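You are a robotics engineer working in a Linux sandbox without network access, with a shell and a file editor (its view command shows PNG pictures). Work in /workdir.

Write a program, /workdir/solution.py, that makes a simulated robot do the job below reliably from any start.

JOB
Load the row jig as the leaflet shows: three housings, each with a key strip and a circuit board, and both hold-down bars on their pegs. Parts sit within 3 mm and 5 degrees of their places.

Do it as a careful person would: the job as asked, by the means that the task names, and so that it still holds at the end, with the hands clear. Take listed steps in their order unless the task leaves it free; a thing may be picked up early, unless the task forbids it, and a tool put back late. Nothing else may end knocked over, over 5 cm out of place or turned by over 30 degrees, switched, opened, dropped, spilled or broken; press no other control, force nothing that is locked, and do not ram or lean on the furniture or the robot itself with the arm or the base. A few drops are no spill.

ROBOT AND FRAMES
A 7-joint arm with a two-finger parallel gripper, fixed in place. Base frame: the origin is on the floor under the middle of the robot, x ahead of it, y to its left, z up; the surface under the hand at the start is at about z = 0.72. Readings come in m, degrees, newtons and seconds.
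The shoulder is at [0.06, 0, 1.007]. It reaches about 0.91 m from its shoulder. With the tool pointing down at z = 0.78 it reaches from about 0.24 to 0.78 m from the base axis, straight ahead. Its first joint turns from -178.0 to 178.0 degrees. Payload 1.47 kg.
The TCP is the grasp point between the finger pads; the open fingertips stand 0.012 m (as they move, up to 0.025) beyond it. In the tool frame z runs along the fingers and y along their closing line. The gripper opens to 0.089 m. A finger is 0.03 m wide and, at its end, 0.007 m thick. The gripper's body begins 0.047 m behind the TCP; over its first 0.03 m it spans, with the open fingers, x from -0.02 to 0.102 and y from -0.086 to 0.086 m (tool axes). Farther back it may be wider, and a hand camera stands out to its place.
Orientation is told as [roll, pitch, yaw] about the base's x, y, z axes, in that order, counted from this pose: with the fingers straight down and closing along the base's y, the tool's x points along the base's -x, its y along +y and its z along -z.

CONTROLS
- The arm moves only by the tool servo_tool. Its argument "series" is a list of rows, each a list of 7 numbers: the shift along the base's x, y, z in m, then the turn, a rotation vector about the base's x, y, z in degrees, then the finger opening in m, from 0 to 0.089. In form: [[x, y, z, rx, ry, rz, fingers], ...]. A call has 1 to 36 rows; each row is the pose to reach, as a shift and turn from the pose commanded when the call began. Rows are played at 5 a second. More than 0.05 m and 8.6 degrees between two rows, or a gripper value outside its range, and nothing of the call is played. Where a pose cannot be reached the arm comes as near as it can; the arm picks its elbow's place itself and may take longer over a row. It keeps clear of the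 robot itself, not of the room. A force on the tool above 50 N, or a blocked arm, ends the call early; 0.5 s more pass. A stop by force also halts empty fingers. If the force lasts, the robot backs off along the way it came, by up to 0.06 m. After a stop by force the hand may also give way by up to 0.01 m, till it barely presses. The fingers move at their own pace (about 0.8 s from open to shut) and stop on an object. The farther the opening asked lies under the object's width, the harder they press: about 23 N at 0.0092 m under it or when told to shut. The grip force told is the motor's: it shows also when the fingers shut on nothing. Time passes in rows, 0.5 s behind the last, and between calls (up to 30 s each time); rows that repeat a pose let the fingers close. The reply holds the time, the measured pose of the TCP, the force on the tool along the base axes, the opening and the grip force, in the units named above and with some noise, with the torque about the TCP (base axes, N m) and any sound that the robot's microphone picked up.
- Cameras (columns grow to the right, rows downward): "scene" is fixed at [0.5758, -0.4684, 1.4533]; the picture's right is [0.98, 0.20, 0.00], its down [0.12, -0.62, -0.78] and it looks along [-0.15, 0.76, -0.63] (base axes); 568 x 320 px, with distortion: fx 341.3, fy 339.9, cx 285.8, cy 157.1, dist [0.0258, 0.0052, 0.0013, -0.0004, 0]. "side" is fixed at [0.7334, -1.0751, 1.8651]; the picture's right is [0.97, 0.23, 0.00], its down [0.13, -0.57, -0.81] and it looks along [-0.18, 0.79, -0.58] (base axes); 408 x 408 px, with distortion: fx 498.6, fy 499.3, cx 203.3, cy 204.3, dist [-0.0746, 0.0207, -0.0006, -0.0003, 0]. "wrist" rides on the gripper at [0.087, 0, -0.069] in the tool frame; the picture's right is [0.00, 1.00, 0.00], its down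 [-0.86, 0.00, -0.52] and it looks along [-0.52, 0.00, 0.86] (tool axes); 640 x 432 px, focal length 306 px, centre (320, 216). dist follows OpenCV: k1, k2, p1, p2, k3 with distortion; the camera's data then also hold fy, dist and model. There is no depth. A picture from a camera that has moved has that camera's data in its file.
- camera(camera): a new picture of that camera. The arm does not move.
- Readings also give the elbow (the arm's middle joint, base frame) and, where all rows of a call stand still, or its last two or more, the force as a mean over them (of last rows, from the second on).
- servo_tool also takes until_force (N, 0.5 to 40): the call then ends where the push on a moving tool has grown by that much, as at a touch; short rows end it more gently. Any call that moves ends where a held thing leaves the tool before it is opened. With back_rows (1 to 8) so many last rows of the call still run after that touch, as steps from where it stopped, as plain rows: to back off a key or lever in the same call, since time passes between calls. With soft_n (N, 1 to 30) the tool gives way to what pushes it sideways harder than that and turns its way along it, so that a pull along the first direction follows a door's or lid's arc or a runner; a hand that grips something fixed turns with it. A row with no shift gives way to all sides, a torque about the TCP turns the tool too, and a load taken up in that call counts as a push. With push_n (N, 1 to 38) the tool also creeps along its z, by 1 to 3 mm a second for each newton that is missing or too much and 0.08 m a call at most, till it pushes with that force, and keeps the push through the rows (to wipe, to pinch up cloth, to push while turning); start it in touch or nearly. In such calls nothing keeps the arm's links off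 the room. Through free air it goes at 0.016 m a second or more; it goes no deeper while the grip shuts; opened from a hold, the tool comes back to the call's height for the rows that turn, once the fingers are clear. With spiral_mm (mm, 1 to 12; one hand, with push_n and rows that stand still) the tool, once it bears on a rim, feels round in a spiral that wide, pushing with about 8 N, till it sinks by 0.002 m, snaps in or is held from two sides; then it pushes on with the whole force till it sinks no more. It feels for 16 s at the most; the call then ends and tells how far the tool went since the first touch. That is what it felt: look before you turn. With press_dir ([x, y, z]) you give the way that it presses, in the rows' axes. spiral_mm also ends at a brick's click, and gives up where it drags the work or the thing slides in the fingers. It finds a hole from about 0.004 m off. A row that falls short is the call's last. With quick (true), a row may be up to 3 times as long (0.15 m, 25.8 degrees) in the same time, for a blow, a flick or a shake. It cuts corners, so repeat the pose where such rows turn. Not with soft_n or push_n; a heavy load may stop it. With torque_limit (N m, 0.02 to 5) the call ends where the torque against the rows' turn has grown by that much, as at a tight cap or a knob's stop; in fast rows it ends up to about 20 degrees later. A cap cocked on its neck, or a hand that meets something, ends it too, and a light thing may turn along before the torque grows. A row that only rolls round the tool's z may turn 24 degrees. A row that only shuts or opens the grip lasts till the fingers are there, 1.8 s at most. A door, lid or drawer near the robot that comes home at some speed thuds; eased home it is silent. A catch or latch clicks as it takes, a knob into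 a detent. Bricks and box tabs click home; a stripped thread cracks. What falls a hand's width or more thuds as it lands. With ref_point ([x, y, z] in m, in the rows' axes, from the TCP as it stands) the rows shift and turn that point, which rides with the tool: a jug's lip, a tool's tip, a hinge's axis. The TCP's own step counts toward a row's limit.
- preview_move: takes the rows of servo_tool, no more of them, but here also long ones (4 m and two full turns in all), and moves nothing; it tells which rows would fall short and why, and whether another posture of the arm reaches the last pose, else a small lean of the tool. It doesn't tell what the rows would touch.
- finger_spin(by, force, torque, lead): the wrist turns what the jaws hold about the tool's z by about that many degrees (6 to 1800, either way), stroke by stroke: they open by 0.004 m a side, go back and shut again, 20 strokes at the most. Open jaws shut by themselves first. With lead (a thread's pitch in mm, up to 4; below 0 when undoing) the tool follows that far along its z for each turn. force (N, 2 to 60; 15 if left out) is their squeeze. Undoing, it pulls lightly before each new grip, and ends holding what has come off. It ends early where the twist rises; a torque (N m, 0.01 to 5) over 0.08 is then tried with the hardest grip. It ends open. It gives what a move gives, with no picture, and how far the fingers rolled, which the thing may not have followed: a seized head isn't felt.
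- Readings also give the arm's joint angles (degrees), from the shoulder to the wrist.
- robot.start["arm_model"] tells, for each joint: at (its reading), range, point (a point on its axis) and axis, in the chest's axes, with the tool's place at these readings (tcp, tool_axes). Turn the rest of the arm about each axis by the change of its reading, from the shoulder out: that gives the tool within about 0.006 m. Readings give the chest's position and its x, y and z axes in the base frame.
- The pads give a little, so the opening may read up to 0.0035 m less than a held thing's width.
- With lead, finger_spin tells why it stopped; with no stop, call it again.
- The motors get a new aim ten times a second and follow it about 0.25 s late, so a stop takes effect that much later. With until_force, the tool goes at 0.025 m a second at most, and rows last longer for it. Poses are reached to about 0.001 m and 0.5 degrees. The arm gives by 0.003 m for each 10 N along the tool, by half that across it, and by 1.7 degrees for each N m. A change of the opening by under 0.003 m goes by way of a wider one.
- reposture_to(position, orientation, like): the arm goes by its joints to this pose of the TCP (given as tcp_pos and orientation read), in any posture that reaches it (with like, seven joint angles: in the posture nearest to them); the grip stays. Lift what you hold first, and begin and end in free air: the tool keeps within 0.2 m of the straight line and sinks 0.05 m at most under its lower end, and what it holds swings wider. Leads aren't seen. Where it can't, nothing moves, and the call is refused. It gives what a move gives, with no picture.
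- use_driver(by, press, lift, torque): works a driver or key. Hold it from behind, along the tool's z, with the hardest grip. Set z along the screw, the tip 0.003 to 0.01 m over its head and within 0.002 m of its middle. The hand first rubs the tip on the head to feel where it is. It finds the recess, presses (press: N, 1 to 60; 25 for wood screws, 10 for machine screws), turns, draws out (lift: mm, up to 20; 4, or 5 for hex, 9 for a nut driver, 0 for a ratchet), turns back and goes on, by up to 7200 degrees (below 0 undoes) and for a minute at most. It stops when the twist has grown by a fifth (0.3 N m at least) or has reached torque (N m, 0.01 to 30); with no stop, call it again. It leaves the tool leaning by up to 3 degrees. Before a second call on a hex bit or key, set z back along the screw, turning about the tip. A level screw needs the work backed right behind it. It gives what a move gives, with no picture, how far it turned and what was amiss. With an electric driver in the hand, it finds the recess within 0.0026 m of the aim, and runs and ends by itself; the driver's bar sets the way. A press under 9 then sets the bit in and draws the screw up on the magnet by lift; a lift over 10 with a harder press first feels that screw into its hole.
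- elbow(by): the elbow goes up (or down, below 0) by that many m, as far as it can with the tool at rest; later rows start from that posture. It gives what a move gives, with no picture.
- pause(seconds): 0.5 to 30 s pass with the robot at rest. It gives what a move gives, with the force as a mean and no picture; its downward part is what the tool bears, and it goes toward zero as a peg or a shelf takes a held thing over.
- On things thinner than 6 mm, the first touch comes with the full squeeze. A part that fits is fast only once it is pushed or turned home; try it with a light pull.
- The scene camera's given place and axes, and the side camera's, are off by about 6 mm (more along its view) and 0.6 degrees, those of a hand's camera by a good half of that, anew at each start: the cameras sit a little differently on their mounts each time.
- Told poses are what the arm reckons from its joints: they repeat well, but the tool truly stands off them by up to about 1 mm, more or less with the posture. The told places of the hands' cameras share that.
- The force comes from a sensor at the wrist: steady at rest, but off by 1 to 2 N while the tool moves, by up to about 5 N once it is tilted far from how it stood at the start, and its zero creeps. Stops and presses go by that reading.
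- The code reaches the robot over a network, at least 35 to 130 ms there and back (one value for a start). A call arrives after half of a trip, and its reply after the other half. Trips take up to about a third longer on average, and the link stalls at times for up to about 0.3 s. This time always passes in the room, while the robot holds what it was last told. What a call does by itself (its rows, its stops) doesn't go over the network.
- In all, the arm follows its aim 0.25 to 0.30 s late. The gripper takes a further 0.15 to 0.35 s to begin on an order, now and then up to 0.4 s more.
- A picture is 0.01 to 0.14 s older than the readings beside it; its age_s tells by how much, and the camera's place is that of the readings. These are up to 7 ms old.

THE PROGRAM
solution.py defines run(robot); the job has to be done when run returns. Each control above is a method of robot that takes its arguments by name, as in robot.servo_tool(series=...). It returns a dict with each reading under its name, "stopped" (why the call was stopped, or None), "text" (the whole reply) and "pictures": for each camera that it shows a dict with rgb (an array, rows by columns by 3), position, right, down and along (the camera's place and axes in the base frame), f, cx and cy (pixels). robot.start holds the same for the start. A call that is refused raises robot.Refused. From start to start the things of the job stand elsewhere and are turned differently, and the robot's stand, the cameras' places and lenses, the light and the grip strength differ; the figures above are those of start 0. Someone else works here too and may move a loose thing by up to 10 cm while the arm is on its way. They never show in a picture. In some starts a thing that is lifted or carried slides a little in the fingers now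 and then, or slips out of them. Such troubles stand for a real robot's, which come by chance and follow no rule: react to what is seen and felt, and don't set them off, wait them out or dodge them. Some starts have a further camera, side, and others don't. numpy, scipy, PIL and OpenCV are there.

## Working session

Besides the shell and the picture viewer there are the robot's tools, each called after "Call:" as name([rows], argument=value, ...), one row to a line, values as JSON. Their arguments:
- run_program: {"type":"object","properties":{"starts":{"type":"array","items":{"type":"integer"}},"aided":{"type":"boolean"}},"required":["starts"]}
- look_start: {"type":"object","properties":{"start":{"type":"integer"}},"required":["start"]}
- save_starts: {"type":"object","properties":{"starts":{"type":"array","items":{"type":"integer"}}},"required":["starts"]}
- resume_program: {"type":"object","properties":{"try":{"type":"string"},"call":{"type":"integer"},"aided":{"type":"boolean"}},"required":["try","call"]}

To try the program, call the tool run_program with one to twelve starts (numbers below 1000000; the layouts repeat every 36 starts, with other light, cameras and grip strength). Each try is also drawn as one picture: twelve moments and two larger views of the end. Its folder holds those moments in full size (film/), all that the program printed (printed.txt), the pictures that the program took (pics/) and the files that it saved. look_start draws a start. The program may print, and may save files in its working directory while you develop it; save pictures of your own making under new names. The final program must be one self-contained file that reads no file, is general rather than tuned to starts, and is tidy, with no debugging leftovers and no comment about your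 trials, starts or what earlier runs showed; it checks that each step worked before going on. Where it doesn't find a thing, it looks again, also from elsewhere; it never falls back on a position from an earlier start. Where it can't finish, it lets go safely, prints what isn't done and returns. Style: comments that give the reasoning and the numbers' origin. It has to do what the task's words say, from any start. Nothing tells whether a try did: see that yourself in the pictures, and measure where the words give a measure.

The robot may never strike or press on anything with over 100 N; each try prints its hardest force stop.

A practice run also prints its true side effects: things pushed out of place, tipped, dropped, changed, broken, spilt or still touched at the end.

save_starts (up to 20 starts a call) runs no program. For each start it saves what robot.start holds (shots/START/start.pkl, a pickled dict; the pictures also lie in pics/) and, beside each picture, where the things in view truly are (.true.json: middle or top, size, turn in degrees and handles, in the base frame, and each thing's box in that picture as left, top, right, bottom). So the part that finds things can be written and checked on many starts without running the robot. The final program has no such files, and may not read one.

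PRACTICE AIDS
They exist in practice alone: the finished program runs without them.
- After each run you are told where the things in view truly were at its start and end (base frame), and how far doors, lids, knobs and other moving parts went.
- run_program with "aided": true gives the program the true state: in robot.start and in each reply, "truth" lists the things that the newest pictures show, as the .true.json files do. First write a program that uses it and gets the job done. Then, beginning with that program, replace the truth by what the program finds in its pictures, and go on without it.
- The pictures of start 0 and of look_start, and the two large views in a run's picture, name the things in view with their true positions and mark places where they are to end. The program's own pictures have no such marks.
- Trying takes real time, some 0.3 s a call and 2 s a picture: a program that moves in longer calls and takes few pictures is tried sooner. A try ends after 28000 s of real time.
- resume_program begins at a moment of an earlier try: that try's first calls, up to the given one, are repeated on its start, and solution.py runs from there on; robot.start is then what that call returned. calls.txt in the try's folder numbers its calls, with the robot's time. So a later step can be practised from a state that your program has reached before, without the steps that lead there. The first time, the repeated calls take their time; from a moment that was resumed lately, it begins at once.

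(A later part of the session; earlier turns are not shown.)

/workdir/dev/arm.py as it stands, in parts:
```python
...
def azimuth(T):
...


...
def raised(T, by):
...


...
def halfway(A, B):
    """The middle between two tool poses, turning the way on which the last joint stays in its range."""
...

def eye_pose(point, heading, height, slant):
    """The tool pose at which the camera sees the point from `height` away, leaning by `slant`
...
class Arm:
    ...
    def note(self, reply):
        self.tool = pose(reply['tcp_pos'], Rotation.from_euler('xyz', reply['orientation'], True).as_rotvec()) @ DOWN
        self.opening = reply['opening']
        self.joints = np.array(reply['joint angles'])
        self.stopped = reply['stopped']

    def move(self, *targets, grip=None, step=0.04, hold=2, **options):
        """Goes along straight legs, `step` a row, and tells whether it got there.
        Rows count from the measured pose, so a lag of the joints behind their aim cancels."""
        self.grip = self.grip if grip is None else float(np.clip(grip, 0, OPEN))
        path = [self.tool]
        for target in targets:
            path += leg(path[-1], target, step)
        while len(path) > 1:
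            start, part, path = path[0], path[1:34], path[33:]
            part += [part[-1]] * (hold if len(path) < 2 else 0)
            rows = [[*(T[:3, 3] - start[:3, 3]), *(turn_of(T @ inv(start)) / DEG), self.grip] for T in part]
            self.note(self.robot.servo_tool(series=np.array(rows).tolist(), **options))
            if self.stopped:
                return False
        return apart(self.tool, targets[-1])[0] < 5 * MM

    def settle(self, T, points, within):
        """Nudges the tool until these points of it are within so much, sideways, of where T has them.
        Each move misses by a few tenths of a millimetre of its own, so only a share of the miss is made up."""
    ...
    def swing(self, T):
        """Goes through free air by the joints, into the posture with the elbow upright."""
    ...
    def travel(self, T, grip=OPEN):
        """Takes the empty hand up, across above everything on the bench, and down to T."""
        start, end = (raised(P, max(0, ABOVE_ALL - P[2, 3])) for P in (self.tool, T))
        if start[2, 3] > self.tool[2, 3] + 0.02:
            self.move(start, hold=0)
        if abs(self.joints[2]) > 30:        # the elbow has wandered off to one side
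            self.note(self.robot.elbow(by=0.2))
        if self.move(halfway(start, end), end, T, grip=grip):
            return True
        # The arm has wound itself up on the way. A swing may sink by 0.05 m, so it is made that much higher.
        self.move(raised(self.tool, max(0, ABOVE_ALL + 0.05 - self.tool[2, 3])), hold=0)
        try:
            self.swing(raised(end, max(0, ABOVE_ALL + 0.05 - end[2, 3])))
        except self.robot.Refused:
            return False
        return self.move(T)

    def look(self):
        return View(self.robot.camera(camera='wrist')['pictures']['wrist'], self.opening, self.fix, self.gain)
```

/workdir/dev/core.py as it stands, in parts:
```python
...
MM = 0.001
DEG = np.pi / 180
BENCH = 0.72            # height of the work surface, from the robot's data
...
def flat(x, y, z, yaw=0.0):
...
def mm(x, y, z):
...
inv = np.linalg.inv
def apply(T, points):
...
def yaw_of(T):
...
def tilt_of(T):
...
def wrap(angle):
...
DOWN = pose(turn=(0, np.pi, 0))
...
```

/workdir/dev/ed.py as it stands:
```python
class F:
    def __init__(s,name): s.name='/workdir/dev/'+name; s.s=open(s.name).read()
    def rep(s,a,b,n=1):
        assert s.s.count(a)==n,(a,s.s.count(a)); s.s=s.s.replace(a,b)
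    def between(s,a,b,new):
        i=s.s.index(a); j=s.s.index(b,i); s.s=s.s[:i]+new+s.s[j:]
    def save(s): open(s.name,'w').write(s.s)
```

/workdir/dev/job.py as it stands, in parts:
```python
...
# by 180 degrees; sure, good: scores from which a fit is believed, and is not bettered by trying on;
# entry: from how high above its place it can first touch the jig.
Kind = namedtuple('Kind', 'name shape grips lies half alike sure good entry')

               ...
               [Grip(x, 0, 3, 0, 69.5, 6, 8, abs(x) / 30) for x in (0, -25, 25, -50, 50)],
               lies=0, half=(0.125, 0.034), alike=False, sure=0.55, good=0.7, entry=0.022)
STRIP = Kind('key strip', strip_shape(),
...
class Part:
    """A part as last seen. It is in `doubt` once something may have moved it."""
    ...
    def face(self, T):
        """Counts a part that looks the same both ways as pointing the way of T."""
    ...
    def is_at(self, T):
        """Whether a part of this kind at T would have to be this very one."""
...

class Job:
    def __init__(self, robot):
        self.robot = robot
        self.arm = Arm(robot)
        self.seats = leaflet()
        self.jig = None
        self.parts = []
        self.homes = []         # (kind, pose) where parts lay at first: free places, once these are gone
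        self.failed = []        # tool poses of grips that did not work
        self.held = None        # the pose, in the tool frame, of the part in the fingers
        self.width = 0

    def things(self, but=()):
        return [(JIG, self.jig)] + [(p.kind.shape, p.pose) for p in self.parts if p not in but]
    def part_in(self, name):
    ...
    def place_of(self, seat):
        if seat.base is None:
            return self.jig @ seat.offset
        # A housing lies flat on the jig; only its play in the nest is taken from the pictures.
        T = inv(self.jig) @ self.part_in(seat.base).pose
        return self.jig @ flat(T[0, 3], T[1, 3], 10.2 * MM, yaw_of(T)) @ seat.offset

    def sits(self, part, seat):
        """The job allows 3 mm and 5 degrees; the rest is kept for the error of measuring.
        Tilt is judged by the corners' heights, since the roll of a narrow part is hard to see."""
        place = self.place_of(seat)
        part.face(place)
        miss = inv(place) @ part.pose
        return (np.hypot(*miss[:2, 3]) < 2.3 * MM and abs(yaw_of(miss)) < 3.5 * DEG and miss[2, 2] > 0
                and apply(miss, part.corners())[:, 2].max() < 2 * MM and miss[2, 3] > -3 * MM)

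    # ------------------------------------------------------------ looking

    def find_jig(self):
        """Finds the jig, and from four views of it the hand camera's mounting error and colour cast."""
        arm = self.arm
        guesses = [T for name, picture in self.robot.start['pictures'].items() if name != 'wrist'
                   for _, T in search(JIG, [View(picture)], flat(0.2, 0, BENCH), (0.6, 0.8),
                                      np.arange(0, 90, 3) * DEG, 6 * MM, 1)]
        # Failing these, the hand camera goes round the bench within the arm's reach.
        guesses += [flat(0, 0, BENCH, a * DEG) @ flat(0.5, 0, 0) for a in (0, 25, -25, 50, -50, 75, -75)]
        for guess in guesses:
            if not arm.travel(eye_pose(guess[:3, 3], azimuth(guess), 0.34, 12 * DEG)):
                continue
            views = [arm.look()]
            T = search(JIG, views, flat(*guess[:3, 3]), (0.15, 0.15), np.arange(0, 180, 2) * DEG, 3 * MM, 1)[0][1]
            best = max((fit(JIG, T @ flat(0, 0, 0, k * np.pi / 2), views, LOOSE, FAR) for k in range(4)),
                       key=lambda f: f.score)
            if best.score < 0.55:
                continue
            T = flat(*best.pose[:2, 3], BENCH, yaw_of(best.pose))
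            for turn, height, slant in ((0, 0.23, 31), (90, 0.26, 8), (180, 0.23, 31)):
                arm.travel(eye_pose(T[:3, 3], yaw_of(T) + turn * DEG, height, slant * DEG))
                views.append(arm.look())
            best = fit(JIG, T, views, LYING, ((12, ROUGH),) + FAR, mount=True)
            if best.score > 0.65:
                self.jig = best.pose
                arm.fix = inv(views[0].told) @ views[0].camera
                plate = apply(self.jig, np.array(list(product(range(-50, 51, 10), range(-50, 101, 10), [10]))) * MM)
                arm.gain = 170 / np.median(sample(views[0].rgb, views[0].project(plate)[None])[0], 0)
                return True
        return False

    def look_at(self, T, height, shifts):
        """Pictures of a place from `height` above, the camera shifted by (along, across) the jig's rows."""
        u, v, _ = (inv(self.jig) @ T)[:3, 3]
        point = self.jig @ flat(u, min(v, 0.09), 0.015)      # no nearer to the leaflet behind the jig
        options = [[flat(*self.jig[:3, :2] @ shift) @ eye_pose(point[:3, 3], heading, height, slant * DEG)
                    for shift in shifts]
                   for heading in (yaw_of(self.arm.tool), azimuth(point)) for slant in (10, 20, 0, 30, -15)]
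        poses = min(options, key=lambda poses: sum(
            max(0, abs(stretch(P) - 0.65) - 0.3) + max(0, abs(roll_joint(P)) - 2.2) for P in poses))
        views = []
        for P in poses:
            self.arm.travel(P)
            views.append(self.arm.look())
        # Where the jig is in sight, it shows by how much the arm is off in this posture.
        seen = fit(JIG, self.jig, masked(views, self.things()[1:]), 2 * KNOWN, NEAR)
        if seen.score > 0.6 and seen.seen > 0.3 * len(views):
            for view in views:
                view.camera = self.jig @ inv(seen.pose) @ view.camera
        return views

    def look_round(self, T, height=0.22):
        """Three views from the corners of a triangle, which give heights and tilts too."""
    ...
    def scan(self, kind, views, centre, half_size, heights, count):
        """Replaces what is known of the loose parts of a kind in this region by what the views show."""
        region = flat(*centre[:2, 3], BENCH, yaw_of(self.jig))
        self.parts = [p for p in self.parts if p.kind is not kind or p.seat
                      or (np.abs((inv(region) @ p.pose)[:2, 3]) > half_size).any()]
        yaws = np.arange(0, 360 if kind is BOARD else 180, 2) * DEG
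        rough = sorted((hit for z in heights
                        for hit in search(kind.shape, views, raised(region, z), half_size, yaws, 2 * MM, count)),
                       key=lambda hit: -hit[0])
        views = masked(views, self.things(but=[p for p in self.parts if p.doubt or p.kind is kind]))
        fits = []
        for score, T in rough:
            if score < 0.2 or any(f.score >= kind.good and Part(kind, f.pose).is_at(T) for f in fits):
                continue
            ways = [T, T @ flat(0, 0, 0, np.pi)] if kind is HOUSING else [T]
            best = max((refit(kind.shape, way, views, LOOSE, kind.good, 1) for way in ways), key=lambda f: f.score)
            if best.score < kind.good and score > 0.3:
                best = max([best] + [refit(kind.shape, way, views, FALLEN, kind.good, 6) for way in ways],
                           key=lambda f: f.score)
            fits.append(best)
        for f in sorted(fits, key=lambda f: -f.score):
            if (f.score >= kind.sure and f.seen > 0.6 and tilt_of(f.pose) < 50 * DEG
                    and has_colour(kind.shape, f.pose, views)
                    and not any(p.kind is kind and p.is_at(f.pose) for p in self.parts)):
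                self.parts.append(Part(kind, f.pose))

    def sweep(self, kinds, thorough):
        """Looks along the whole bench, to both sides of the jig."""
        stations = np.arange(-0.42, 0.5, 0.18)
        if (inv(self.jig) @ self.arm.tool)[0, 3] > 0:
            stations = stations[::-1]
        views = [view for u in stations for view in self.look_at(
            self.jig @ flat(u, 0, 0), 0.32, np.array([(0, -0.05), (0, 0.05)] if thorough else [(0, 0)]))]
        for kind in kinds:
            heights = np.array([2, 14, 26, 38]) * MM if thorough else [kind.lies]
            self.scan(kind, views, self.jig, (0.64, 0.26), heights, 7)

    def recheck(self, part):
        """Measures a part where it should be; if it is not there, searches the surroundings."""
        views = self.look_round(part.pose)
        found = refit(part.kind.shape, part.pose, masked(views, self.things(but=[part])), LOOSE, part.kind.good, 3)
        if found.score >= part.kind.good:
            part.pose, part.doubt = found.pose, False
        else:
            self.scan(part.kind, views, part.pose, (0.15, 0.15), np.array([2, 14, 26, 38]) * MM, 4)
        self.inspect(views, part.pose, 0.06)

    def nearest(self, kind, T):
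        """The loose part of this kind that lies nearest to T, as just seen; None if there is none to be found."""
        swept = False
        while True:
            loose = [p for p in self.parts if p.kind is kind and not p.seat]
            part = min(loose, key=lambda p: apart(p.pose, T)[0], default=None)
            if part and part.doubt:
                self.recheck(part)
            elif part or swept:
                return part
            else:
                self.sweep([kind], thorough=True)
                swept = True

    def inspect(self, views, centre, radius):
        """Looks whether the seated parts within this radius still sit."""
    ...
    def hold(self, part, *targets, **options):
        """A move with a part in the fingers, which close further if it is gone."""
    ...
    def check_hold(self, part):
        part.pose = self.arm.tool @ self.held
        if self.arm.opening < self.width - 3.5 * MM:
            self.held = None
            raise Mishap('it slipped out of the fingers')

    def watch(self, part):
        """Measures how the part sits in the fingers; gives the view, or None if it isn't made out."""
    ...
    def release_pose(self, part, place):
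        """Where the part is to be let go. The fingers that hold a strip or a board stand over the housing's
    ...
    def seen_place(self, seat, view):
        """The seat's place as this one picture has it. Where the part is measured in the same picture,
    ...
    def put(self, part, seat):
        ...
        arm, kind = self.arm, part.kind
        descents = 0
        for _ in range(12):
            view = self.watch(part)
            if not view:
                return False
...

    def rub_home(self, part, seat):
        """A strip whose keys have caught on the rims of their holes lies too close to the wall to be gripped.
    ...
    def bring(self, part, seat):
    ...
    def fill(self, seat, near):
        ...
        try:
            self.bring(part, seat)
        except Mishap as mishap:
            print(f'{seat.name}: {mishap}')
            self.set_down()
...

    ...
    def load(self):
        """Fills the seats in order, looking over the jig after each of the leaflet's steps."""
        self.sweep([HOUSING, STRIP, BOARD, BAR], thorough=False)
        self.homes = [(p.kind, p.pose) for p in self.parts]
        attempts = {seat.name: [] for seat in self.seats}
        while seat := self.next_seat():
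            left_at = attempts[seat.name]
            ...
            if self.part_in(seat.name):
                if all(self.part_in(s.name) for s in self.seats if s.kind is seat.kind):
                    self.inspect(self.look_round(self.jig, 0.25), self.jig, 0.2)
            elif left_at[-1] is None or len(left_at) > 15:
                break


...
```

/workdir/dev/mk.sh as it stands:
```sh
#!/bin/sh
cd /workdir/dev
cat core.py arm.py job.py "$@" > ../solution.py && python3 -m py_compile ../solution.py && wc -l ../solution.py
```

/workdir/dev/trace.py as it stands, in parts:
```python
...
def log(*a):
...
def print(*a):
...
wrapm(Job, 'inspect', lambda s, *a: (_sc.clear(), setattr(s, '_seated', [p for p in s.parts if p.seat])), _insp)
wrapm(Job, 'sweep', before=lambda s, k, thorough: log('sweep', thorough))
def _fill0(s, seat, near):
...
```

View /workdir/view/a.png

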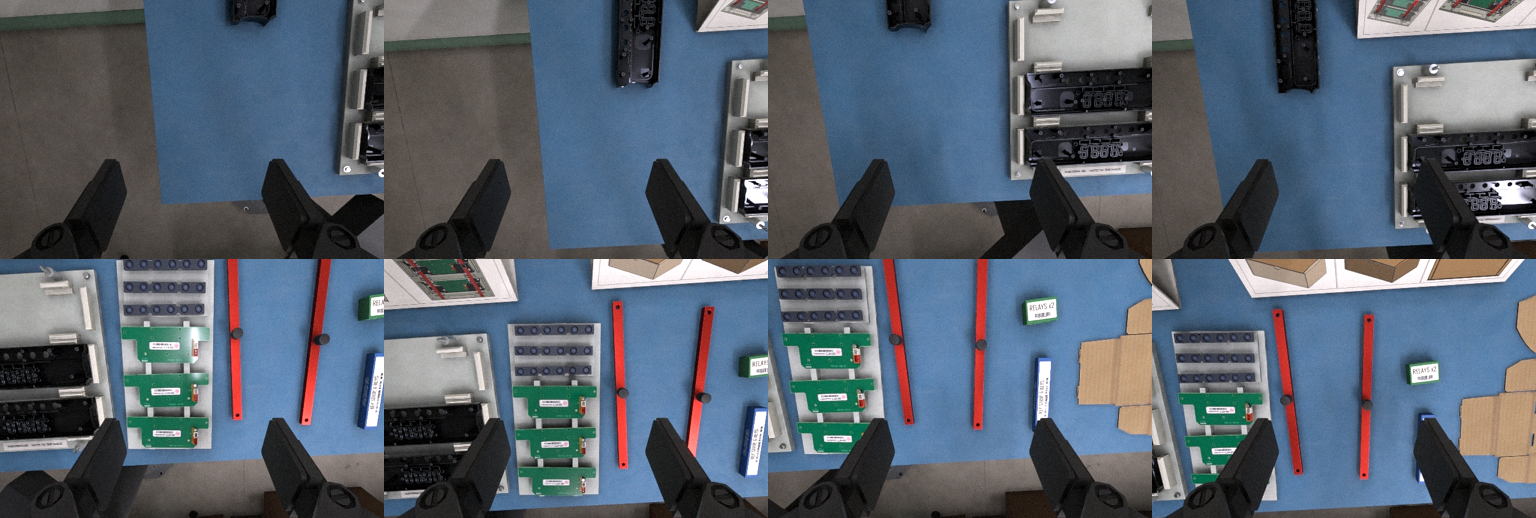

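```bash
cd /workdir/shots; python3 - <<'E'
import json,glob,numpy as np,collections
d=json.load(open('15/pics/000_scene.true.json'))
print(type(d), str(d)[:1500])
E
```

```text
<class 'dict'> {'time_s': 0.0, 'things': [{'name': 'control panel housing', 'centre': [0.044, 0.481, 0.735], 'size': [0.264, 0.07, 0.03], 'yaw': 143.0, 'tilt': 0, 'foot_top_z': [0.72, 0.75], 'box': [197, 97, 245, 132]}, {'name': 'rubber key strip', 'centre': [0.597, 0.199, 0.735], 'size': [0.131, 0.016, 0.009], 'yaw': -47.0, 'tilt': 0, 'foot_top_z': [0.731, 0.74], 'box': [337, 164, 367, 190]}, {'name': 'display circuit board', 'centre': [0.44, 0.056, 0.738], 'size': [0.148, 0.059, 0.011], 'yaw': -49.0, 'tilt': 0, 'foot_top_z': [0.733, 0.744], 'box': [285, 186, 322, 221]}, {'name': 'control panel housing', 'centre': [0.13, 0.547, 0.735], 'size': [0.264, 0.07, 0.03], 'yaw': -47.0, 'tilt': 0, 'foot_top_z': [0.72, 0.75], 'box': [225, 89, 266, 125]}, {'name': 'rubber key strip', 'centre': [0.624, 0.22, 0.735], 'size': [0.131, 0.016, 0.009], 'yaw': -48.0, 'tilt': 0, 'foot_top_z': [0.731, 0.74], 'box': [345, 160, 375, 187]}, {'name': 'display circuit board', 'centre': [0.498, 0.108, 0.738], 'size': [0.148, 0.059, 0.011], 'yaw': -47.0, 'tilt': 0, 'foot_top_z': [0.733, 0.744], 'box': [305, 177, 342, 209]}, {'name': 'control panel housing', 'centre': [0.306, 0.705, 0.735], 'size': [0.264, 0.07, 0.03], 'yaw': 42.0, 'tilt': 0, 'foot_top_z': [0.72, 0.75], 'box': [261, 77, 307, 104]}, {'name': 'rubber key strip', 'centre': [0.65, 0.241, 0.735], 'size': [0.131, 0.016, 0.009], 'yaw': -48.0, 'tilt': 0, 'foot_top_z': [0.731, 0.74], 'box': [353, 157, 382, 183]}, {'name': 'display circuit board', 'centre': [0.
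```

View /workdir/shots/15/pics/000_scene.png

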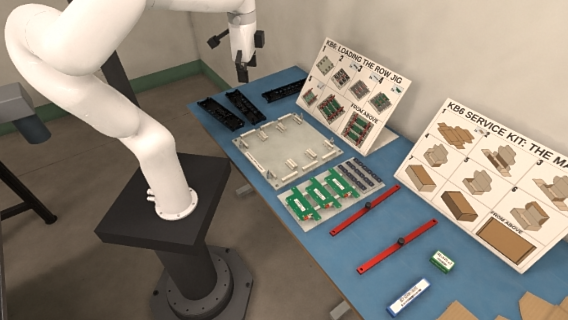

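```bash
cd /workdir/dev; cp job.py job_v2.py; cp arm.py arm_v2.py; cat > e.py <<'E'
from ed import F
f=F('job.py')
f.rep("""# entry: from how high above its place it can first touch the jig.
Kind = namedtuple('Kind', 'name shape grips lies half alike sure good entry')""",
"""# entry: from how high above its place it can first touch the jig; off: how far from its place it may be measured
# and still count as seated. The job allows 3 mm, of which 0.7 are kept for the error of measuring.
Kind = namedtuple('Kind', 'name shape grips lies half alike sure good entry off', defaults=[2.3 * MM])""")
f.rep("""               lies=0, half=(0.125, 0.034), alike=False, sure=0.55, good=0.7, entry=0.022)""",
"""               lies=0, half=(0.125, 0.034), alike=False, sure=0.55, good=0.7, entry=0.022,
               off=5 * MM)      # its nest leaves it 1.2 mm of play, and outside the nest it lies 15 mm too high""")
f.rep("""        # A housing lies flat on the jig; only its play in the nest is taken from the pictures.
        T = inv(self.jig) @ self.part_in(seat.base).pose
""","""        # A housing lies flat on the jig; only its play in the nest is taken from the pictures, at its rim.
        T = inv(self.jig) @ self.part_in(seat.base).pose @ mm(0, 0, 20)
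""")
f.between('        """The job allows 3 mm and 5 degrees;','    # ------------------------------------------------------------ looking',
'''        """Tilt is judged by the corners' heights, since the roll of a narrow part is hard to see."""
        place, off = self.place_of(seat), part.kind.off
        part.face(place)
        miss = inv(place) @ part.pose
        return (np.hypot(*miss[:2, 3]) < off and abs(yaw_of(miss)) < 3.5 * DEG and miss[2, 2] > 0
                and apply(miss, part.corners())[:, 2].max() < off - 0.3 * MM and miss[2, 3] > -off - 1 * MM)

''')
f.rep("""from four views of it the hand""","""from five views of it the hand""")
f.rep("""            for turn, height, slant in ((0, 0.23, 31), (90, 0.26, 8), (180, 0.23, 31)):
                arm.travel(eye_pose(T[:3, 3], yaw_of(T) + turn * DEG, height, slant * DEG))
""","""            # Opposite views tell the camera's shift from the jig's; two side by side tell its roll from the jig's yaw.
            for turn, along, height, slant in ((0, 0, 0.23, 31), (90, 0.15, 0.28, 8), (90, -0.15, 0.28, 8),
                                               (180, 0, 0.23, 31)):
                arm.travel(eye_pose(apply(T, (along, 0, 0)), yaw_of(T) + turn * DEG, height, slant * DEG))
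""")
f.rep("""        options = [[flat(*self.jig[:3, :2] @ shift) @ eye_pose(point[:3, 3], heading, height, slant * DEG)
                    for shift in shifts]
                   for heading in (yaw_of(self.arm.tool), azimuth(point)) for slant in (10, 20, 0, 30, -15)]
""","""        # Heading along the rows, the picture's wide side spans the bench; heading outward reaches farthest.
        headings = sorted(yaw_of(self.jig) + np.array([0, np.pi]), key=lambda h: abs(wrap(h - yaw_of(self.arm.tool))))
        options = [[flat(*self.jig[:3, :2] @ shift) @ eye_pose(point[:3, 3], heading, height, slant * DEG)
                    for shift in shifts]
                   for heading in headings + [azimuth(point)] for slant in (10, 20, 0, 30, -15)]
""")
f.between('    def sweep(self','    def recheck(self','''    def sweep(self, kinds, repeat):
        """Looks along the whole bench, to both sides of the jig. A repeated sweep is more thorough,
        and looks from other places."""
        stations = np.arange(-0.42, 0.5, 0.18) + 0.06 * (0, 0, -1, 1)[repeat]
        if (inv(self.jig) @ self.arm.tool)[0, 3] > 0:
            stations = stations[::-1]
        views = [view for u in stations for view in self.look_at(
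            self.jig @ flat(u, 0, 0), 0.32, np.array([(0, -0.05), (0, 0.1)] if repeat else [(0, 0.02)]))]
        for kind in kinds:
            self.scan(kind, views, self.jig @ flat(0, 0.06, 0), (0.64, 0.32), HEIGHTS if repeat else [kind.lies],
                      12 if repeat else 7)

''')
f.rep("np.array([2, 14, 26, 38]) * MM, 4)","HEIGHTS, 5)")
f.rep("""        swept = False
""","""        repeat = 0
""")
f.rep("""            elif part or swept:
                return part
            else:
                self.sweep([kind], thorough=True)
                swept = True
""","""            elif part or repeat == 3:
                return part
            else:
                repeat += 1
                self.sweep([kind], repeat)
""")
f.rep("thorough=False","repeat=0")
f.rep("""            if score < 0.2 or any(f.score >= kind.good and Part(kind, f.pose).is_at(T) for f in fits):
                continue
""","""            known = [p for p in self.parts if p.kind is kind] + [Part(kind, f.pose) for f in fits if f.score >= kind.good]
            if score < 0.2 or any(p.is_at(T) for p in known):
                continue
""")
f.rep("""

class Job:
""","""# A fallen part may lie on the bench, on the tray, in a housing or on top of one.
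HEIGHTS = np.array([2, 14, 26, 38]) * MM


class Job:
""")
f.rep("""        part.pose = self.arm.tool @ self.held
        if self.arm.opening < self.width - 3.5 * MM:
            self.held = None
""","""        part.pose = self.arm.tool @ self.held
        if self.arm.opening < self.width - 3.5 * MM:
            part.pose, self.held = self.arm.earlier @ self.held, None
""")
f.between("        descents = 0\n","    def rub_home",'''        blocked = 0
        for tries in range(16):
            view = self.watch(part)
            if not view:
                return False
            place = self.seen_place(seat, view)
            goal = self.release_pose(part, place)
            hangs = goal[2, 3] > place[2, 3]
            down, corners = goal @ inv(self.held), apply(self.held, part.corners())
            if tilt_of(down @ DOWN) > 40 * DEG:
                return False
            miss = apply(view.tool, corners) - apply(down, corners)
            aside, high = np.linalg.norm(miss[:, :2], axis=1).max(), miss[:, 2]
            # A strip's keys have 0.6 mm of play. Where the arm doesn't manage that, more and more has to do.
            play = (0.5 + 0.1 * tries) * MM
            # What is 10 mm into guides or onto pegs finds the rest of its way.
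            if aside < (play if hangs else 2 * MM) and high.max() < max(2.5 * MM, kind.entry - 10 * MM):
                return True
            if (aside < (2 * MM if hangs else play + 0.5 * MM) and high.max() < kind.entry + 2.5 * MM
                    and (hangs or high.min() > kind.entry - 2.5 * MM)):
                if blocked == 4:
                    return False
                if not self.hold(part, raised(down, 0 if hangs else -1 * MM), step=3 * MM, until_force=4):
                    blocked += 1
                elif hangs:
                    arm.settle(down, corners, 0.35 * MM)
            else:
                if high.min() < kind.entry - 3 * MM:
                    self.hold(part, raised(arm.tool, kind.entry - high.min()), step=0.01, hold=0)
                self.hold(part, raised(down, kind.entry), step=0.01, until_force=5)
                arm.settle(raised(down, kind.entry), corners, (1 if hangs else 0.6) * MM)
        return False

''')
f.rep("""        attempts = {seat.name: [] for seat in self.seats}
""","""        attempts = {seat.name: [] for seat in self.seats}
""")
f.rep("""                if all(self.part_in(s.name) for s in self.seats if s.kind is seat.kind):
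                    self.inspect(self.look_round(self.jig, 0.25), self.jig, 0.2)
""","""                if self.touched and all(self.part_in(s.name) for s in self.seats if s.kind is seat.kind):
                    self.touched = False
                    self.inspect(self.look_round(self.jig, 0.25), self.jig, 0.2)
""")
f.rep("""        try:
            self.bring(part, seat)
""","""        self.touched = True
        try:
            self.bring(part, seat)
""")
f.rep("""        self.width = 0
""","""        self.width = 0
        self.touched = False    # whether the hand has been at work since the last look over the whole jig
""")
f.save()
f=F('arm.py')
f.rep("""        self.opening = reply['opening']
""","""        self.earlier = self.tool
        self.opening = reply['opening']
""")
f.rep("""            if self.stopped:
                return False
""","""            if self.stopped:
                # Fingers take about three rows to close on what has slipped out, which is when the arm stops.
                row = np.argmin([np.abs(T - self.tool).max() for T in part])
                self.earlier = part[max(0, row - 3)]
                return False
""")
f.between("        if self.move(halfway(start, end), end, T, grip=grip):","    def look(",'''        if abs(self.joints[2]) < 55 and self.move(halfway(start, end), end, T, grip=grip):
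            return True
        # The arm has wound itself up. A swing may stray and sink, so it is made above the leaflet's stand.
        start, end = (raised(P, max(0, BENCH + 0.33 - P[2, 3])) for P in (self.tool, end))
        self.move(start, grip=grip, hold=0)
        try:
            self.swing(end)
        except self.robot.Refused:
            return self.move(halfway(start, end), end, T)
        return self.move(T)

''')
f.save()
f=F('trace.py')
f.rep("lambda s, k, thorough: log('sweep', thorough)","lambda s, k, repeat: log('sweep', repeat > 0)")
f.save()
E
python3 e.py && ./mk.sh trace.py
```

```text
1298 ../solution.py
```

```bash
cd /workdir/dev; cat > e.py <<'E'
from ed import F
f=F('job.py')
f.rep("and (hangs or high.min() > kind.entry - 2.5 * MM)):","and (high.min() > kind.entry - 2.5 * MM or hangs and not arm.stopped)):")
f.save()
E
python3 e.py && ./mk.sh trace.py
```

```text
1298 ../solution.py
```

Call:
run_program(starts=[51,53,54,55,56,57,58,59,60,61])

```text
start 51: the program ran to its end; ended at 894 s after 683 calls; force stops 0; side effects: none; picture: runs/030_start51/film.png
truly, at the start (base frame, m): control panel housing middle [0.044, 0.481, 0.735], turned 143.0 degrees; rubber key strip middle [0.597, 0.199, 0.735], turned -47.0 degrees; display circuit board middle [0.44, 0.056, 0.738], turned -49.0 degrees; control panel housing middle [0.13, 0.547, 0.735], turned -47.0 degrees; rubber key strip middle [0.624, 0.22, 0.735], turned -48.0 degrees; display circuit board middle [0.498, 0.108, 0.738], turned -47.0 degrees; control panel housing middle [0.306, 0.705, 0.735], turned 42.0 degrees; rubber key strip middle [0.65, 0.241, 0.735], turned -48.0 degrees; display circuit board middle [0.556, 0.16, 0.738],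 turned -49.0 degrees; hold-down bar middle [0.648, 0.085, 0.735], turned -44.0 degrees; hold-down bar middle [0.735, -0.026, 0.735], turned 131.0 degrees; leaflet middle [0.565, 0.536, 0.853], turned -45.0 degrees
truly, at the end (base frame, m): control panel housing middle [0.355, 0.326, 0.745], turned -45.0 degrees; rubber key strip middle [0.307, 0.279, 0.737], turned -45.0 degrees; display circuit board middle [0.294, 0.265, 0.747], turned -45.0 degrees; control panel housing middle [0.292, 0.264, 0.745], turned -45.0 degrees; rubber key strip middle [0.37, 0.341, 0.737], turned -45.0 degrees; display circuit board middle [0.417, 0.389, 0.747], turned -45.0 degrees; control panel housing middle [0.416, 0.387, 0.745], turned -45.0 degrees; rubber key strip middle [0.431, 0.402, 0.737], turned -45.0 degrees; display circuit board middle [0.355, 0.327, 0.747], turned -45.0 degrees; hold-down bar middle [0.287, 0.392, 0.765], turned -45.0 degrees; hold-down bar middle [0.42, 0.258, 0.765], turned 135.0 degrees; leaflet middle [0.565, 0.536, 0.853], turned -45.0 degrees; foam parts rest middle [0.536, 0.14, 0.727], turned -48.0 degrees
truly, parts that move: mailer left inner wall turns from 90 (shut) to 0 (open) degrees: 0 at the start, 0 to 0 on the way, 0 at the end; mailer left wall top turns from 90 (shut) to 0 (open) degrees: 0 at the start, 0 to 0 on the way, 0 at the end; mailer left outer wall turns from 90 (shut) to 0 (open) degrees: 0 at the start, 0 to 0 on the way, 0 at the end
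['[683] PRINT The jig is loaded.\n']

start 53: the program ran to its end; ended at 484 s after 352 calls; force stops 0; side effects: none; picture: runs/030_start53/film.png
truly, at the start (base frame, m): control panel housing middle [0.055, 0.458, 0.735], turned -40.0 degrees; rubber key strip middle [0.605, 0.208, 0.735], turned -44.0 degrees; display circuit board middle [0.455, 0.058, 0.738], turned -46.0 degrees; control panel housing middle [0.115, 0.549, 0.735], turned -43.0 degrees; rubber key strip middle [0.63, 0.231, 0.735], turned -46.0 degrees; display circuit board middle [0.51, 0.113, 0.738], turned -44.0 degrees; control panel housing middle [0.209, 0.621, 0.735], turned -52.0 degrees; rubber key strip middle [0.655, 0.253, 0.735], turned -45.0 degrees; display circuit board middle [0.566, 0.168, 0.738], turned -46.0 degrees; hold-down bar middle [0.623, 0.072, 0.735], turned -45.0 degrees; hold-down bar middle [0.703, -0.012, 0.735], turned -49.0 degrees
truly, at the end (base frame, m): control panel housing middle [0.292, 0.263, 0.745], turned -45.0 degrees; rubber key strip middle [0.307, 0.277, 0.737], turned -45.0 degrees; display circuit board middle [0.294, 0.264, 0.747], turned -44.0 degrees; control panel housing middle [0.354, 0.325, 0.745], turned -45.0 degrees; rubber key strip middle [0.37, 0.34, 0.737], turned -45.0 degrees; display circuit board middle [0.418, 0.389, 0.747], turned -45.0 degrees; control panel housing middle [0.417, 0.388, 0.745], turned -45.0 degrees; rubber key strip middle [0.432, 0.403, 0.737], turned -45.0 degrees; display circuit board middle [0.356, 0.327, 0.747], turned -45.0 degrees; hold-down bar middle [0.288, 0.391, 0.765], turned -45.0 degrees; hold-down bar middle [0.42, 0.259, 0.765], turned -45.0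 degrees; leaflet middle [0.562, 0.529, 0.853], turned -45.0 degrees; foam parts rest middle [0.546, 0.147, 0.727], turned -45.0 degrees
truly, parts that move: mailer left inner wall turns from 90 (shut) to 0 (open) degrees: 0 at the start, 0 to 0 on the way, 0 at the end; mailer left wall top turns from 90 (shut) to 0 (open) degrees: 0 at the start, 0 to 0 on the way, 0 at the end
['[352] PRINT The jig is loaded.\n']

start 54: the program ran to its end; ended at 497 s after 355 calls; force stops 0; side effects: none; picture: runs/030_start54/film.png
truly, at the start (base frame, m): control panel housing middle [0.084, 0.505, 0.735], turned -42.0 degrees; rubber key strip middle [0.627, 0.236, 0.735], turned -46.0 degrees; display circuit board middle [0.474, 0.089, 0.738], turned -47.0 degrees; control panel housing middle [0.154, 0.579, 0.735], turned -44.0 degrees; rubber key strip middle [0.653, 0.257, 0.735], turned -47.0 degrees; display circuit board middle [0.53, 0.142, 0.738], turned -45.0 degrees; control panel housing middle [0.26, 0.703, 0.735], turned -28.0 degrees; rubber key strip middle [0.678, 0.279, 0.735], turned -46.0 degrees; display circuit board middle [0.587, 0.196, 0.738], turned -47.0 degrees; hold-down bar middle [0.661, 0.087, 0.735], turned -43.0 degrees; hold-down bar middle [0.754, -0.004, 0.735], turned 124.0 degrees
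truly, at the end (base frame, m): control panel housing middle [0.328, 0.299, 0.745], turned -45.0 degrees; rubber key strip middle [0.343, 0.315, 0.737], turned -45.0 degrees; display circuit board middle [0.451, 0.425, 0.747], turned -45.0 degrees; control panel housing middle [0.389, 0.361, 0.745], turned -45.0 degrees; rubber key strip middle [0.403, 0.375, 0.737], turned -45.0 degrees; display circuit board middle [0.328, 0.301, 0.747], turned -45.0 degrees; control panel housing middle [0.452, 0.423, 0.745], turned -45.0 degrees; rubber key strip middle [0.466, 0.438, 0.737], turned -45.0 degrees; display circuit board middle [0.388, 0.362, 0.747], turned -45.0 degrees; hold-down bar middle [0.322, 0.427, 0.765], turned -45.0 degrees; hold-down bar middle [0.455, 0.295, 0.765], turned 135.0 degrees; leaflet middle [0.628, 0.54, 0.853], turned -45.0 degrees; foam parts rest middle [0.567, 0.176, 0.727], turned -46.0 degrees
truly, parts that move: mailer left inner wall turns from 90 (shut) to 0 (open) degrees: 0 at the start, 0 to 0 on the way, 0 at the end; mailer left wall top turns from 90 (shut) to 0 (open) degrees: 0 at the start, 0 to 0 on the way, 0 at the end
['[355] PRINT The jig is loaded.\n']

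start 55: the program ran to its end; ended at 642 s after 495 calls; force stops 0; side effects: none; picture: runs/030_start55/film.png
truly, at the start (base frame, m): control panel housing middle [0.0, 0.513, 0.735], turned -43.0 degrees; rubber key strip middle [0.562, 0.247, 0.735], turned -46.0 degrees; display circuit board middle [0.408, 0.101, 0.738], turned -48.0 degrees; control panel housing middle [0.11, 0.586, 0.735], turned -48.0 degrees; rubber key strip middle [0.588, 0.269, 0.735], turned -47.0 degrees; display circuit board middle [0.465, 0.154, 0.738], turned -46.0 degrees; control panel housing middle [0.172, 0.691, 0.735], turned -45.0 degrees; rubber key strip middle [0.614, 0.29, 0.735], turned -46.0 degrees; display circuit board middle [0.522, 0.208, 0.738], turned -47.0 degrees; hold-down bar middle [0.578, 0.092, 0.735], turned -46.0 degrees; hold-down bar middle [0.657, 0.003, 0.735], turned 157.0 degrees; leaflet middle [0.528, 0.562, 0.853], turned -45.0 degrees; foam parts rest middle [0.502, 0.188, 0.727], turned -47.0 degrees
truly, at the end (base frame, m): control panel housing middle [0.319, 0.36, 0.745], turned -45.0 degrees; rubber key strip middle [0.272, 0.314, 0.737], turned -45.0 degrees; display circuit board middle [0.257, 0.3, 0.747], turned -45.0 degrees; control panel housing middle [0.257, 0.299, 0.745], turned -45.0 degrees; rubber key strip middle [0.333, 0.375, 0.737], turned -45.0 degrees; display circuit board middle [0.32, 0.361, 0.747], turned -45.0 degrees; control panel housing middle [0.382, 0.423, 0.745], turned -45.0 degrees; rubber key strip middle [0.396, 0.438, 0.737], turned -45.0 degrees; display circuit board middle [0.383, 0.424, 0.747], turned -45.0 degrees; hold-down bar middle [0.253, 0.426,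 0.765], turned -45.0 degrees; hold-down bar middle [0.384, 0.295, 0.765], turned 135.0 degrees; leaflet middle [0.528, 0.562, 0.853], turned -45.0 degrees; foam parts rest middle [0.502, 0.188, 0.727], turned -47.0 degrees
truly, parts that move: mailer left inner wall turns from 90 (shut) to 0 (open) degrees: 0 at the start, 0 to 0 on the way, 0 at the end; mailer left wall top turns from 90 (shut) to 0 (open) degrees: 0 at the start, 0 to 0 on the way, 0 at the end
['[495] PRINT The jig is loaded.\n']

start 56: the program ran to its end; ended at 812 s after 586 calls; force stops 0; side effects: none; picture: runs/030_start56/film.png
truly, at the start (base frame, m): control panel housing middle [0.327, 0.351, 0.735], turned -86.0 degrees; rubber key strip middle [0.525, -0.23, 0.735], turned -89.0 degrees; display circuit board middle [0.313, -0.231, 0.738], turned -91.0 degrees; control panel housing middle [0.446, 0.355, 0.735], turned -91.0 degrees; rubber key strip middle [0.559, -0.232, 0.735], turned -91.0 degrees; display circuit board middle [0.391, -0.231, 0.738], turned -89.0 degrees; control panel housing middle [0.559, 0.34, 0.735], turned -89.0 degrees; rubber key strip middle [0.592, -0.234, 0.735], turned -90.0 degrees; display circuit board middle [0.469, -0.231, 0.738], turned -91.0 degrees; hold-down bar middle [0.44, -0.366, 0.735], turned -98.0 degrees; hold-down bar middle [0.467, -0.45, 0.735], turned -83.0 degrees; foam parts rest middle [0.44, -0.232, 0.727], turned -90.0 degrees
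truly, at the end (base frame, m): control panel housing middle [0.342, 0.029, 0.745], turned -90.0 degrees; rubber key strip middle [0.364, 0.029, 0.737], turned -90.0 degrees; display circuit board middle [0.343, 0.03, 0.747], turned -90.0 degrees; control panel housing middle [0.431, 0.03, 0.745], turned -90.0 degrees; rubber key strip middle [0.453, 0.029, 0.737], turned -90.0 degrees; display circuit board middle [0.522, 0.031, 0.747], turned -91.0 degrees; control panel housing middle [0.519, 0.031, 0.745], turned -90.0 degrees; rubber key strip middle [0.541, 0.031, 0.737], turned -90.0 degrees; display circuit board middle [0.434, 0.031, 0.747], turned -90.0 degrees; hold-down bar middle [0.43, 0.124, 0.765], turned -90.0 degrees; hold-down bar middle [0.431, -0.063, 0.765], turned -90.0 degrees; leaflet middle [0.716, 0.097, 0.853], turned -90.0 degrees; foam parts rest middle [0.44, -0.232, 0.727], turned -90.0 degrees
truly, parts that move: mailer left inner wall turns from 90 (shut) to 0 (open) degrees: 0 at the start, 0 to 0 on the way, 0 at the end; mailer left wall top turns from 90 (shut) to 0 (open) degrees: 0 at the start, 0 to 0 on the way, 0 at the end
['[586] PRINT The jig is loaded.\n']

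start 57: the program ran to its end; ended at 561 s after 438 calls; force stops 0; side effects: none; picture: runs/030_start57/film.png
truly, at the start (base frame, m): control panel housing middle [0.085, 0.488, 0.735], turned -45.0 degrees; rubber key strip middle [0.633, 0.256, 0.735], turned -45.0 degrees; display circuit board middle [0.483, 0.105, 0.738], turned -46.0 degrees; control panel housing middle [0.165, 0.596, 0.735], turned -48.0 degrees; rubber key strip middle [0.658, 0.278, 0.735], turned -46.0 degrees; display circuit board middle [0.538, 0.16, 0.738], turned -44.0 degrees; control panel housing middle [0.245, 0.672, 0.735], turned -53.0 degrees; rubber key strip middle [0.683, 0.3, 0.735], turned -45.0 degrees; display circuit board middle [0.593, 0.215, 0.738], turned -46.0 degrees; hold-down bar middle [0.671, 0.128, 0.735], turned -43.0 degrees; hold-down bar middle [0.738, 0.025, 0.735], turned -72.0 degrees; foam parts rest middle [0.574, 0.194, 0.727], turned -45.0 degrees; key carton middle [0.778, -0.135, 0.728], turned 43.0 degrees
truly, at the end (base frame, m): control panel housing middle [0.327, 0.3, 0.745], turned -45.0 degrees; rubber key strip middle [0.343, 0.315, 0.737], turned -45.0 degrees; display circuit board middle [0.329, 0.301, 0.747], turned -45.0 degrees; control panel housing middle [0.389, 0.361, 0.745], turned -45.0 degrees; rubber key strip middle [0.404, 0.376, 0.737], turned -45.0 degrees; display circuit board middle [0.389, 0.362, 0.747], turned -45.0 degrees; control panel housing middle [0.453, 0.424, 0.745], turned -45.0 degrees; rubber key strip middle [0.468, 0.438, 0.737], turned -45.0 degrees; display circuit board middle [0.453, 0.425, 0.747], turned -45.0 degrees; hold-down bar middle [0.323, 0.427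, 0.765], turned -45.0 degrees; hold-down bar middle [0.456, 0.294, 0.765], turned -45.0 degrees; leaflet middle [0.589, 0.573, 0.853], turned -45.0 degrees; foam parts rest middle [0.574, 0.194, 0.727], turned -45.0 degrees
truly, parts that move: mailer left inner wall turns from 90 (shut) to 0 (open) degrees: 0 at the start, 0 to 0 on the way, 0 at the end
['[438] PRINT The jig is loaded.\n']

start 58: the program ran to its end; ended at 617 s after 460 calls; force stops 0; side effects: none; picture: runs/030_start58/film.png
truly, at the start (base frame, m): control panel housing middle [0.316, 0.298, 0.735], turned 86.0 degrees; rubber key strip middle [0.529, -0.278, 0.735], turned -92.0 degrees; display circuit board middle [0.317, -0.27, 0.738], turned -93.0 degrees; control panel housing middle [0.44, 0.297, 0.735], turned -91.0 degrees; rubber key strip middle [0.562, -0.281, 0.735], turned -93.0 degrees; display circuit board middle [0.395, -0.273, 0.738], turned -91.0 degrees; control panel housing middle [0.554, 0.295, 0.735], turned 98.0 degrees; rubber key strip middle [0.596, -0.284, 0.735], turned -92.0 degrees; display circuit board middle [0.473, -0.276, 0.738], turned -93.0 degrees; hold-down bar middle [0.413, -0.399, 0.735], turned -91.0 degrees; hold-down bar middle [0.415, -0.528, 0.735], turned -79.0 degrees
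truly, at the end (base frame, m): control panel housing middle [0.343, -0.02, 0.745], turned -90.0 degrees; rubber key strip middle [0.364, -0.02, 0.737], turned -90.0 degrees; display circuit board middle [0.344, -0.02, 0.747], turned -90.0 degrees; control panel housing middle [0.431, -0.02, 0.745], turned -90.0 degrees; rubber key strip middle [0.451, -0.02, 0.737], turned -90.0 degrees; display circuit board middle [0.432, -0.02, 0.747], turned -89.0 degrees; control panel housing middle [0.518, -0.021, 0.745], turned -90.0 degrees; rubber key strip middle [0.54, -0.021, 0.737], turned -90.0 degrees; display circuit board middle [0.519, -0.02, 0.747], turned -91.0 degrees; hold-down bar middle [0.43, 0.073, 0.765], turned -90.0 degrees; hold-down bar middle [0.43, -0.113, 0.765], turned -90.0 degrees; leaflet middle [0.731, -0.012, 0.853], turned -90.0 degrees; foam parts rest middle [0.444, -0.276, 0.727], turned -92.0 degrees
truly, parts that move: mailer left inner wall turns from 90 (shut) to 0 (open) degrees: 0 at the start, 0 to 0 on the way, 0 at the end; mailer left wall top turns from 90 (shut) to 0 (open) degrees: 0 at the start, 0 to 0 on the way, 0 at the end
['[460] PRINT The jig is loaded.\n']

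start 59: the program ran to its end; ended at 631 s after 458 calls; force stops 0; side effects: none; picture: runs/030_start59/film.png
truly, at the start (base frame, m): control panel housing middle [0.035, 0.478, 0.735], turned -52.0 degrees; rubber key strip middle [0.602, 0.201, 0.735], turned -47.0 degrees; display circuit board middle [0.446, 0.057, 0.738], turned -49.0 degrees; control panel housing middle [0.149, 0.552, 0.735], turned -44.0 degrees; rubber key strip middle [0.629, 0.222, 0.735], turned -48.0 degrees; display circuit board middle [0.504, 0.11, 0.738], turned -47.0 degrees; control panel housing middle [0.22, 0.62, 0.735], turned -47.0 degrees; rubber key strip middle [0.655, 0.243, 0.735], turned -47.0 degrees; display circuit board middle [0.561, 0.162, 0.738], turned -48.0 degrees; hold-down bar middle [0.722, -0.012, 0.735], turned -42.0 degrees; hold-down bar middle [0.653, 0.078, 0.735], turned -42.0 degrees; leaflet middle [0.565, 0.536, 0.853], turned -45.0 degrees
truly, at the end (base frame, m): control panel housing middle [0.417, 0.388, 0.745], turned -45.0 degrees; rubber key strip middle [0.307, 0.28, 0.737], turned -45.0 degrees; display circuit board middle [0.292, 0.268, 0.747], turned -44.0 degrees; control panel housing middle [0.292, 0.265, 0.745], turned -45.0 degrees; rubber key strip middle [0.368, 0.34, 0.737], turned -45.0 degrees; display circuit board middle [0.355, 0.326, 0.747], turned -44.0 degrees; control panel housing middle [0.354, 0.325, 0.745], turned -45.0 degrees; rubber key strip middle [0.433, 0.402, 0.737], turned -46.0 degrees; display circuit board middle [0.418, 0.388, 0.747], turned -45.0 degrees; hold-down bar middle [0.419, 0.259, 0.765], turned -45.0 degrees; hold-down bar middle [0.287, 0.391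, 0.765], turned -45.0 degrees; leaflet middle [0.565, 0.536, 0.853], turned -45.0 degrees; foam parts rest middle [0.541, 0.142, 0.727], turned -48.0 degrees
truly, parts that move: mailer left inner wall turns from 90 (shut) to 0 (open) degrees: 0 at the start, 0 to 0 on the way, 0 at the end; mailer left wall top turns from 90 (shut) to 0 (open) degrees: 0 at the start, 0 to 0 on the way, 0 at the end
['[458] PRINT The jig is loaded.\n']

start 60: the program ran to its end; ended at 574 s after 435 calls; force stops 0; side effects: none; picture: runs/030_start60/film.png
truly, at the start (base frame, m): control panel housing middle [0.151, 0.487, 0.735], turned -41.0 degrees; rubber key strip middle [0.69, 0.233, 0.735], turned -46.0 degrees; display circuit board middle [0.537, 0.085, 0.738], turned -47.0 degrees; control panel housing middle [0.233, 0.566, 0.735], turned -41.0 degrees; rubber key strip middle [0.715, 0.254, 0.735], turned -47.0 degrees; display circuit board middle [0.593, 0.139, 0.738], turned -45.0 degrees; control panel housing middle [0.302, 0.644, 0.735], turned -46.0 degrees; rubber key strip middle [0.741, 0.276, 0.735], turned -46.0 degrees; display circuit board middle [0.65, 0.193, 0.738], turned -47.0 degrees; hold-down bar middle [0.737, 0.117, 0.735], turned -45.0 degrees; hold-down bar middle [0.828, 0.017, 0.735], turned 153.0 degrees
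truly, at the end (base frame, m): control panel housing middle [0.398, 0.298, 0.745], turned -45.0 degrees; rubber key strip middle [0.412, 0.313, 0.737], turned -45.0 degrees; display circuit board middle [0.523, 0.423, 0.747], turned -45.0 degrees; control panel housing middle [0.46, 0.36, 0.745], turned -45.0 degrees; rubber key strip middle [0.475, 0.375, 0.737], turned -45.0 degrees; display circuit board middle [0.397, 0.299, 0.747], turned -45.0 degrees; control panel housing middle [0.522, 0.423, 0.745], turned -45.0 degrees; rubber key strip middle [0.537, 0.438, 0.737], turned -45.0 degrees; display circuit board middle [0.461, 0.361, 0.747], turned -45.0 degrees; hold-down bar middle [0.394, 0.427, 0.765], turned -45.0 degrees; hold-down bar middle [0.526, 0.294, 0.765], turned 135.0 degrees; leaflet middle [0.681, 0.548, 0.853], turned -46.0 degrees; foam parts rest middle [0.63, 0.172, 0.727], turned -46.0 degrees
truly, parts that move: mailer left inner wall turns from 90 (shut) to 0 (open) degrees: 0 at the start, 0 to 0 on the way, 0 at the end; mailer left wall top turns from 90 (shut) to 0 (open) degrees: 0 at the start, 0 to 0 on the way, 0 at the end
['[435] PRINT The jig is loaded.\n']

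start 61: the program ran to its end; ended at 668 s after 484 calls; force stops 0; side effects: none; picture: runs/030_start61/film.png
truly, at the start (base frame, m): control panel housing middle [0.08, 0.436, 0.735], turned -40.0 degrees; rubber key strip middle [0.63, 0.172, 0.735], turned -46.0 degrees; display circuit board middle [0.477, 0.024, 0.738], turned -47.0 degrees; control panel housing middle [0.142, 0.517, 0.735], turned -45.0 degrees; rubber key strip middle [0.655, 0.194, 0.735], turned -47.0 degrees; display circuit board middle [0.534, 0.078, 0.738], turned -45.0 degrees; control panel housing middle [0.273, 0.598, 0.735], turned -44.0 degrees; rubber key strip middle [0.681, 0.215, 0.735], turned -46.0 degrees; display circuit board middle [0.59, 0.132, 0.738], turned -47.0 degrees; hold-down bar middle [0.683, 0.042, 0.735], turned -45.0 degrees; hold-down bar middle [0.736, -0.026, 0.735], turned 155.0 degrees
truly, at the end (base frame, m): control panel housing middle [0.328, 0.228, 0.745], turned -45.0 degrees; rubber key strip middle [0.344, 0.243, 0.737], turned -45.0 degrees; display circuit board middle [0.329, 0.229, 0.747], turned -45.0 degrees; control panel housing middle [0.453, 0.352, 0.745], turned -45.0 degrees; rubber key strip middle [0.405, 0.305, 0.737], turned -45.0 degrees; display circuit board middle [0.453, 0.353, 0.747], turned -45.0 degrees; control panel housing middle [0.39, 0.29, 0.745], turned -45.0 degrees; rubber key strip middle [0.467, 0.368, 0.737], turned -46.0 degrees; display circuit board middle [0.391, 0.291, 0.747], turned -44.0 degrees; hold-down bar middle [0.323, 0.356, 0.765], turned -45.0 degrees; hold-down bar middle [0.456, 0.223, 0.765], turned 135.0 degrees; leaflet middle [0.601, 0.492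, 0.853], turned -45.0 degrees; foam parts rest middle [0.57, 0.112, 0.727], turned -46.0 degrees
truly, parts that move: mailer left inner wall turns from 90 (shut) to 0 (open) degrees: 0 at the start, 0 to 0 on the way, 0 at the end
['[484] PRINT The jig is loaded.\n']
```

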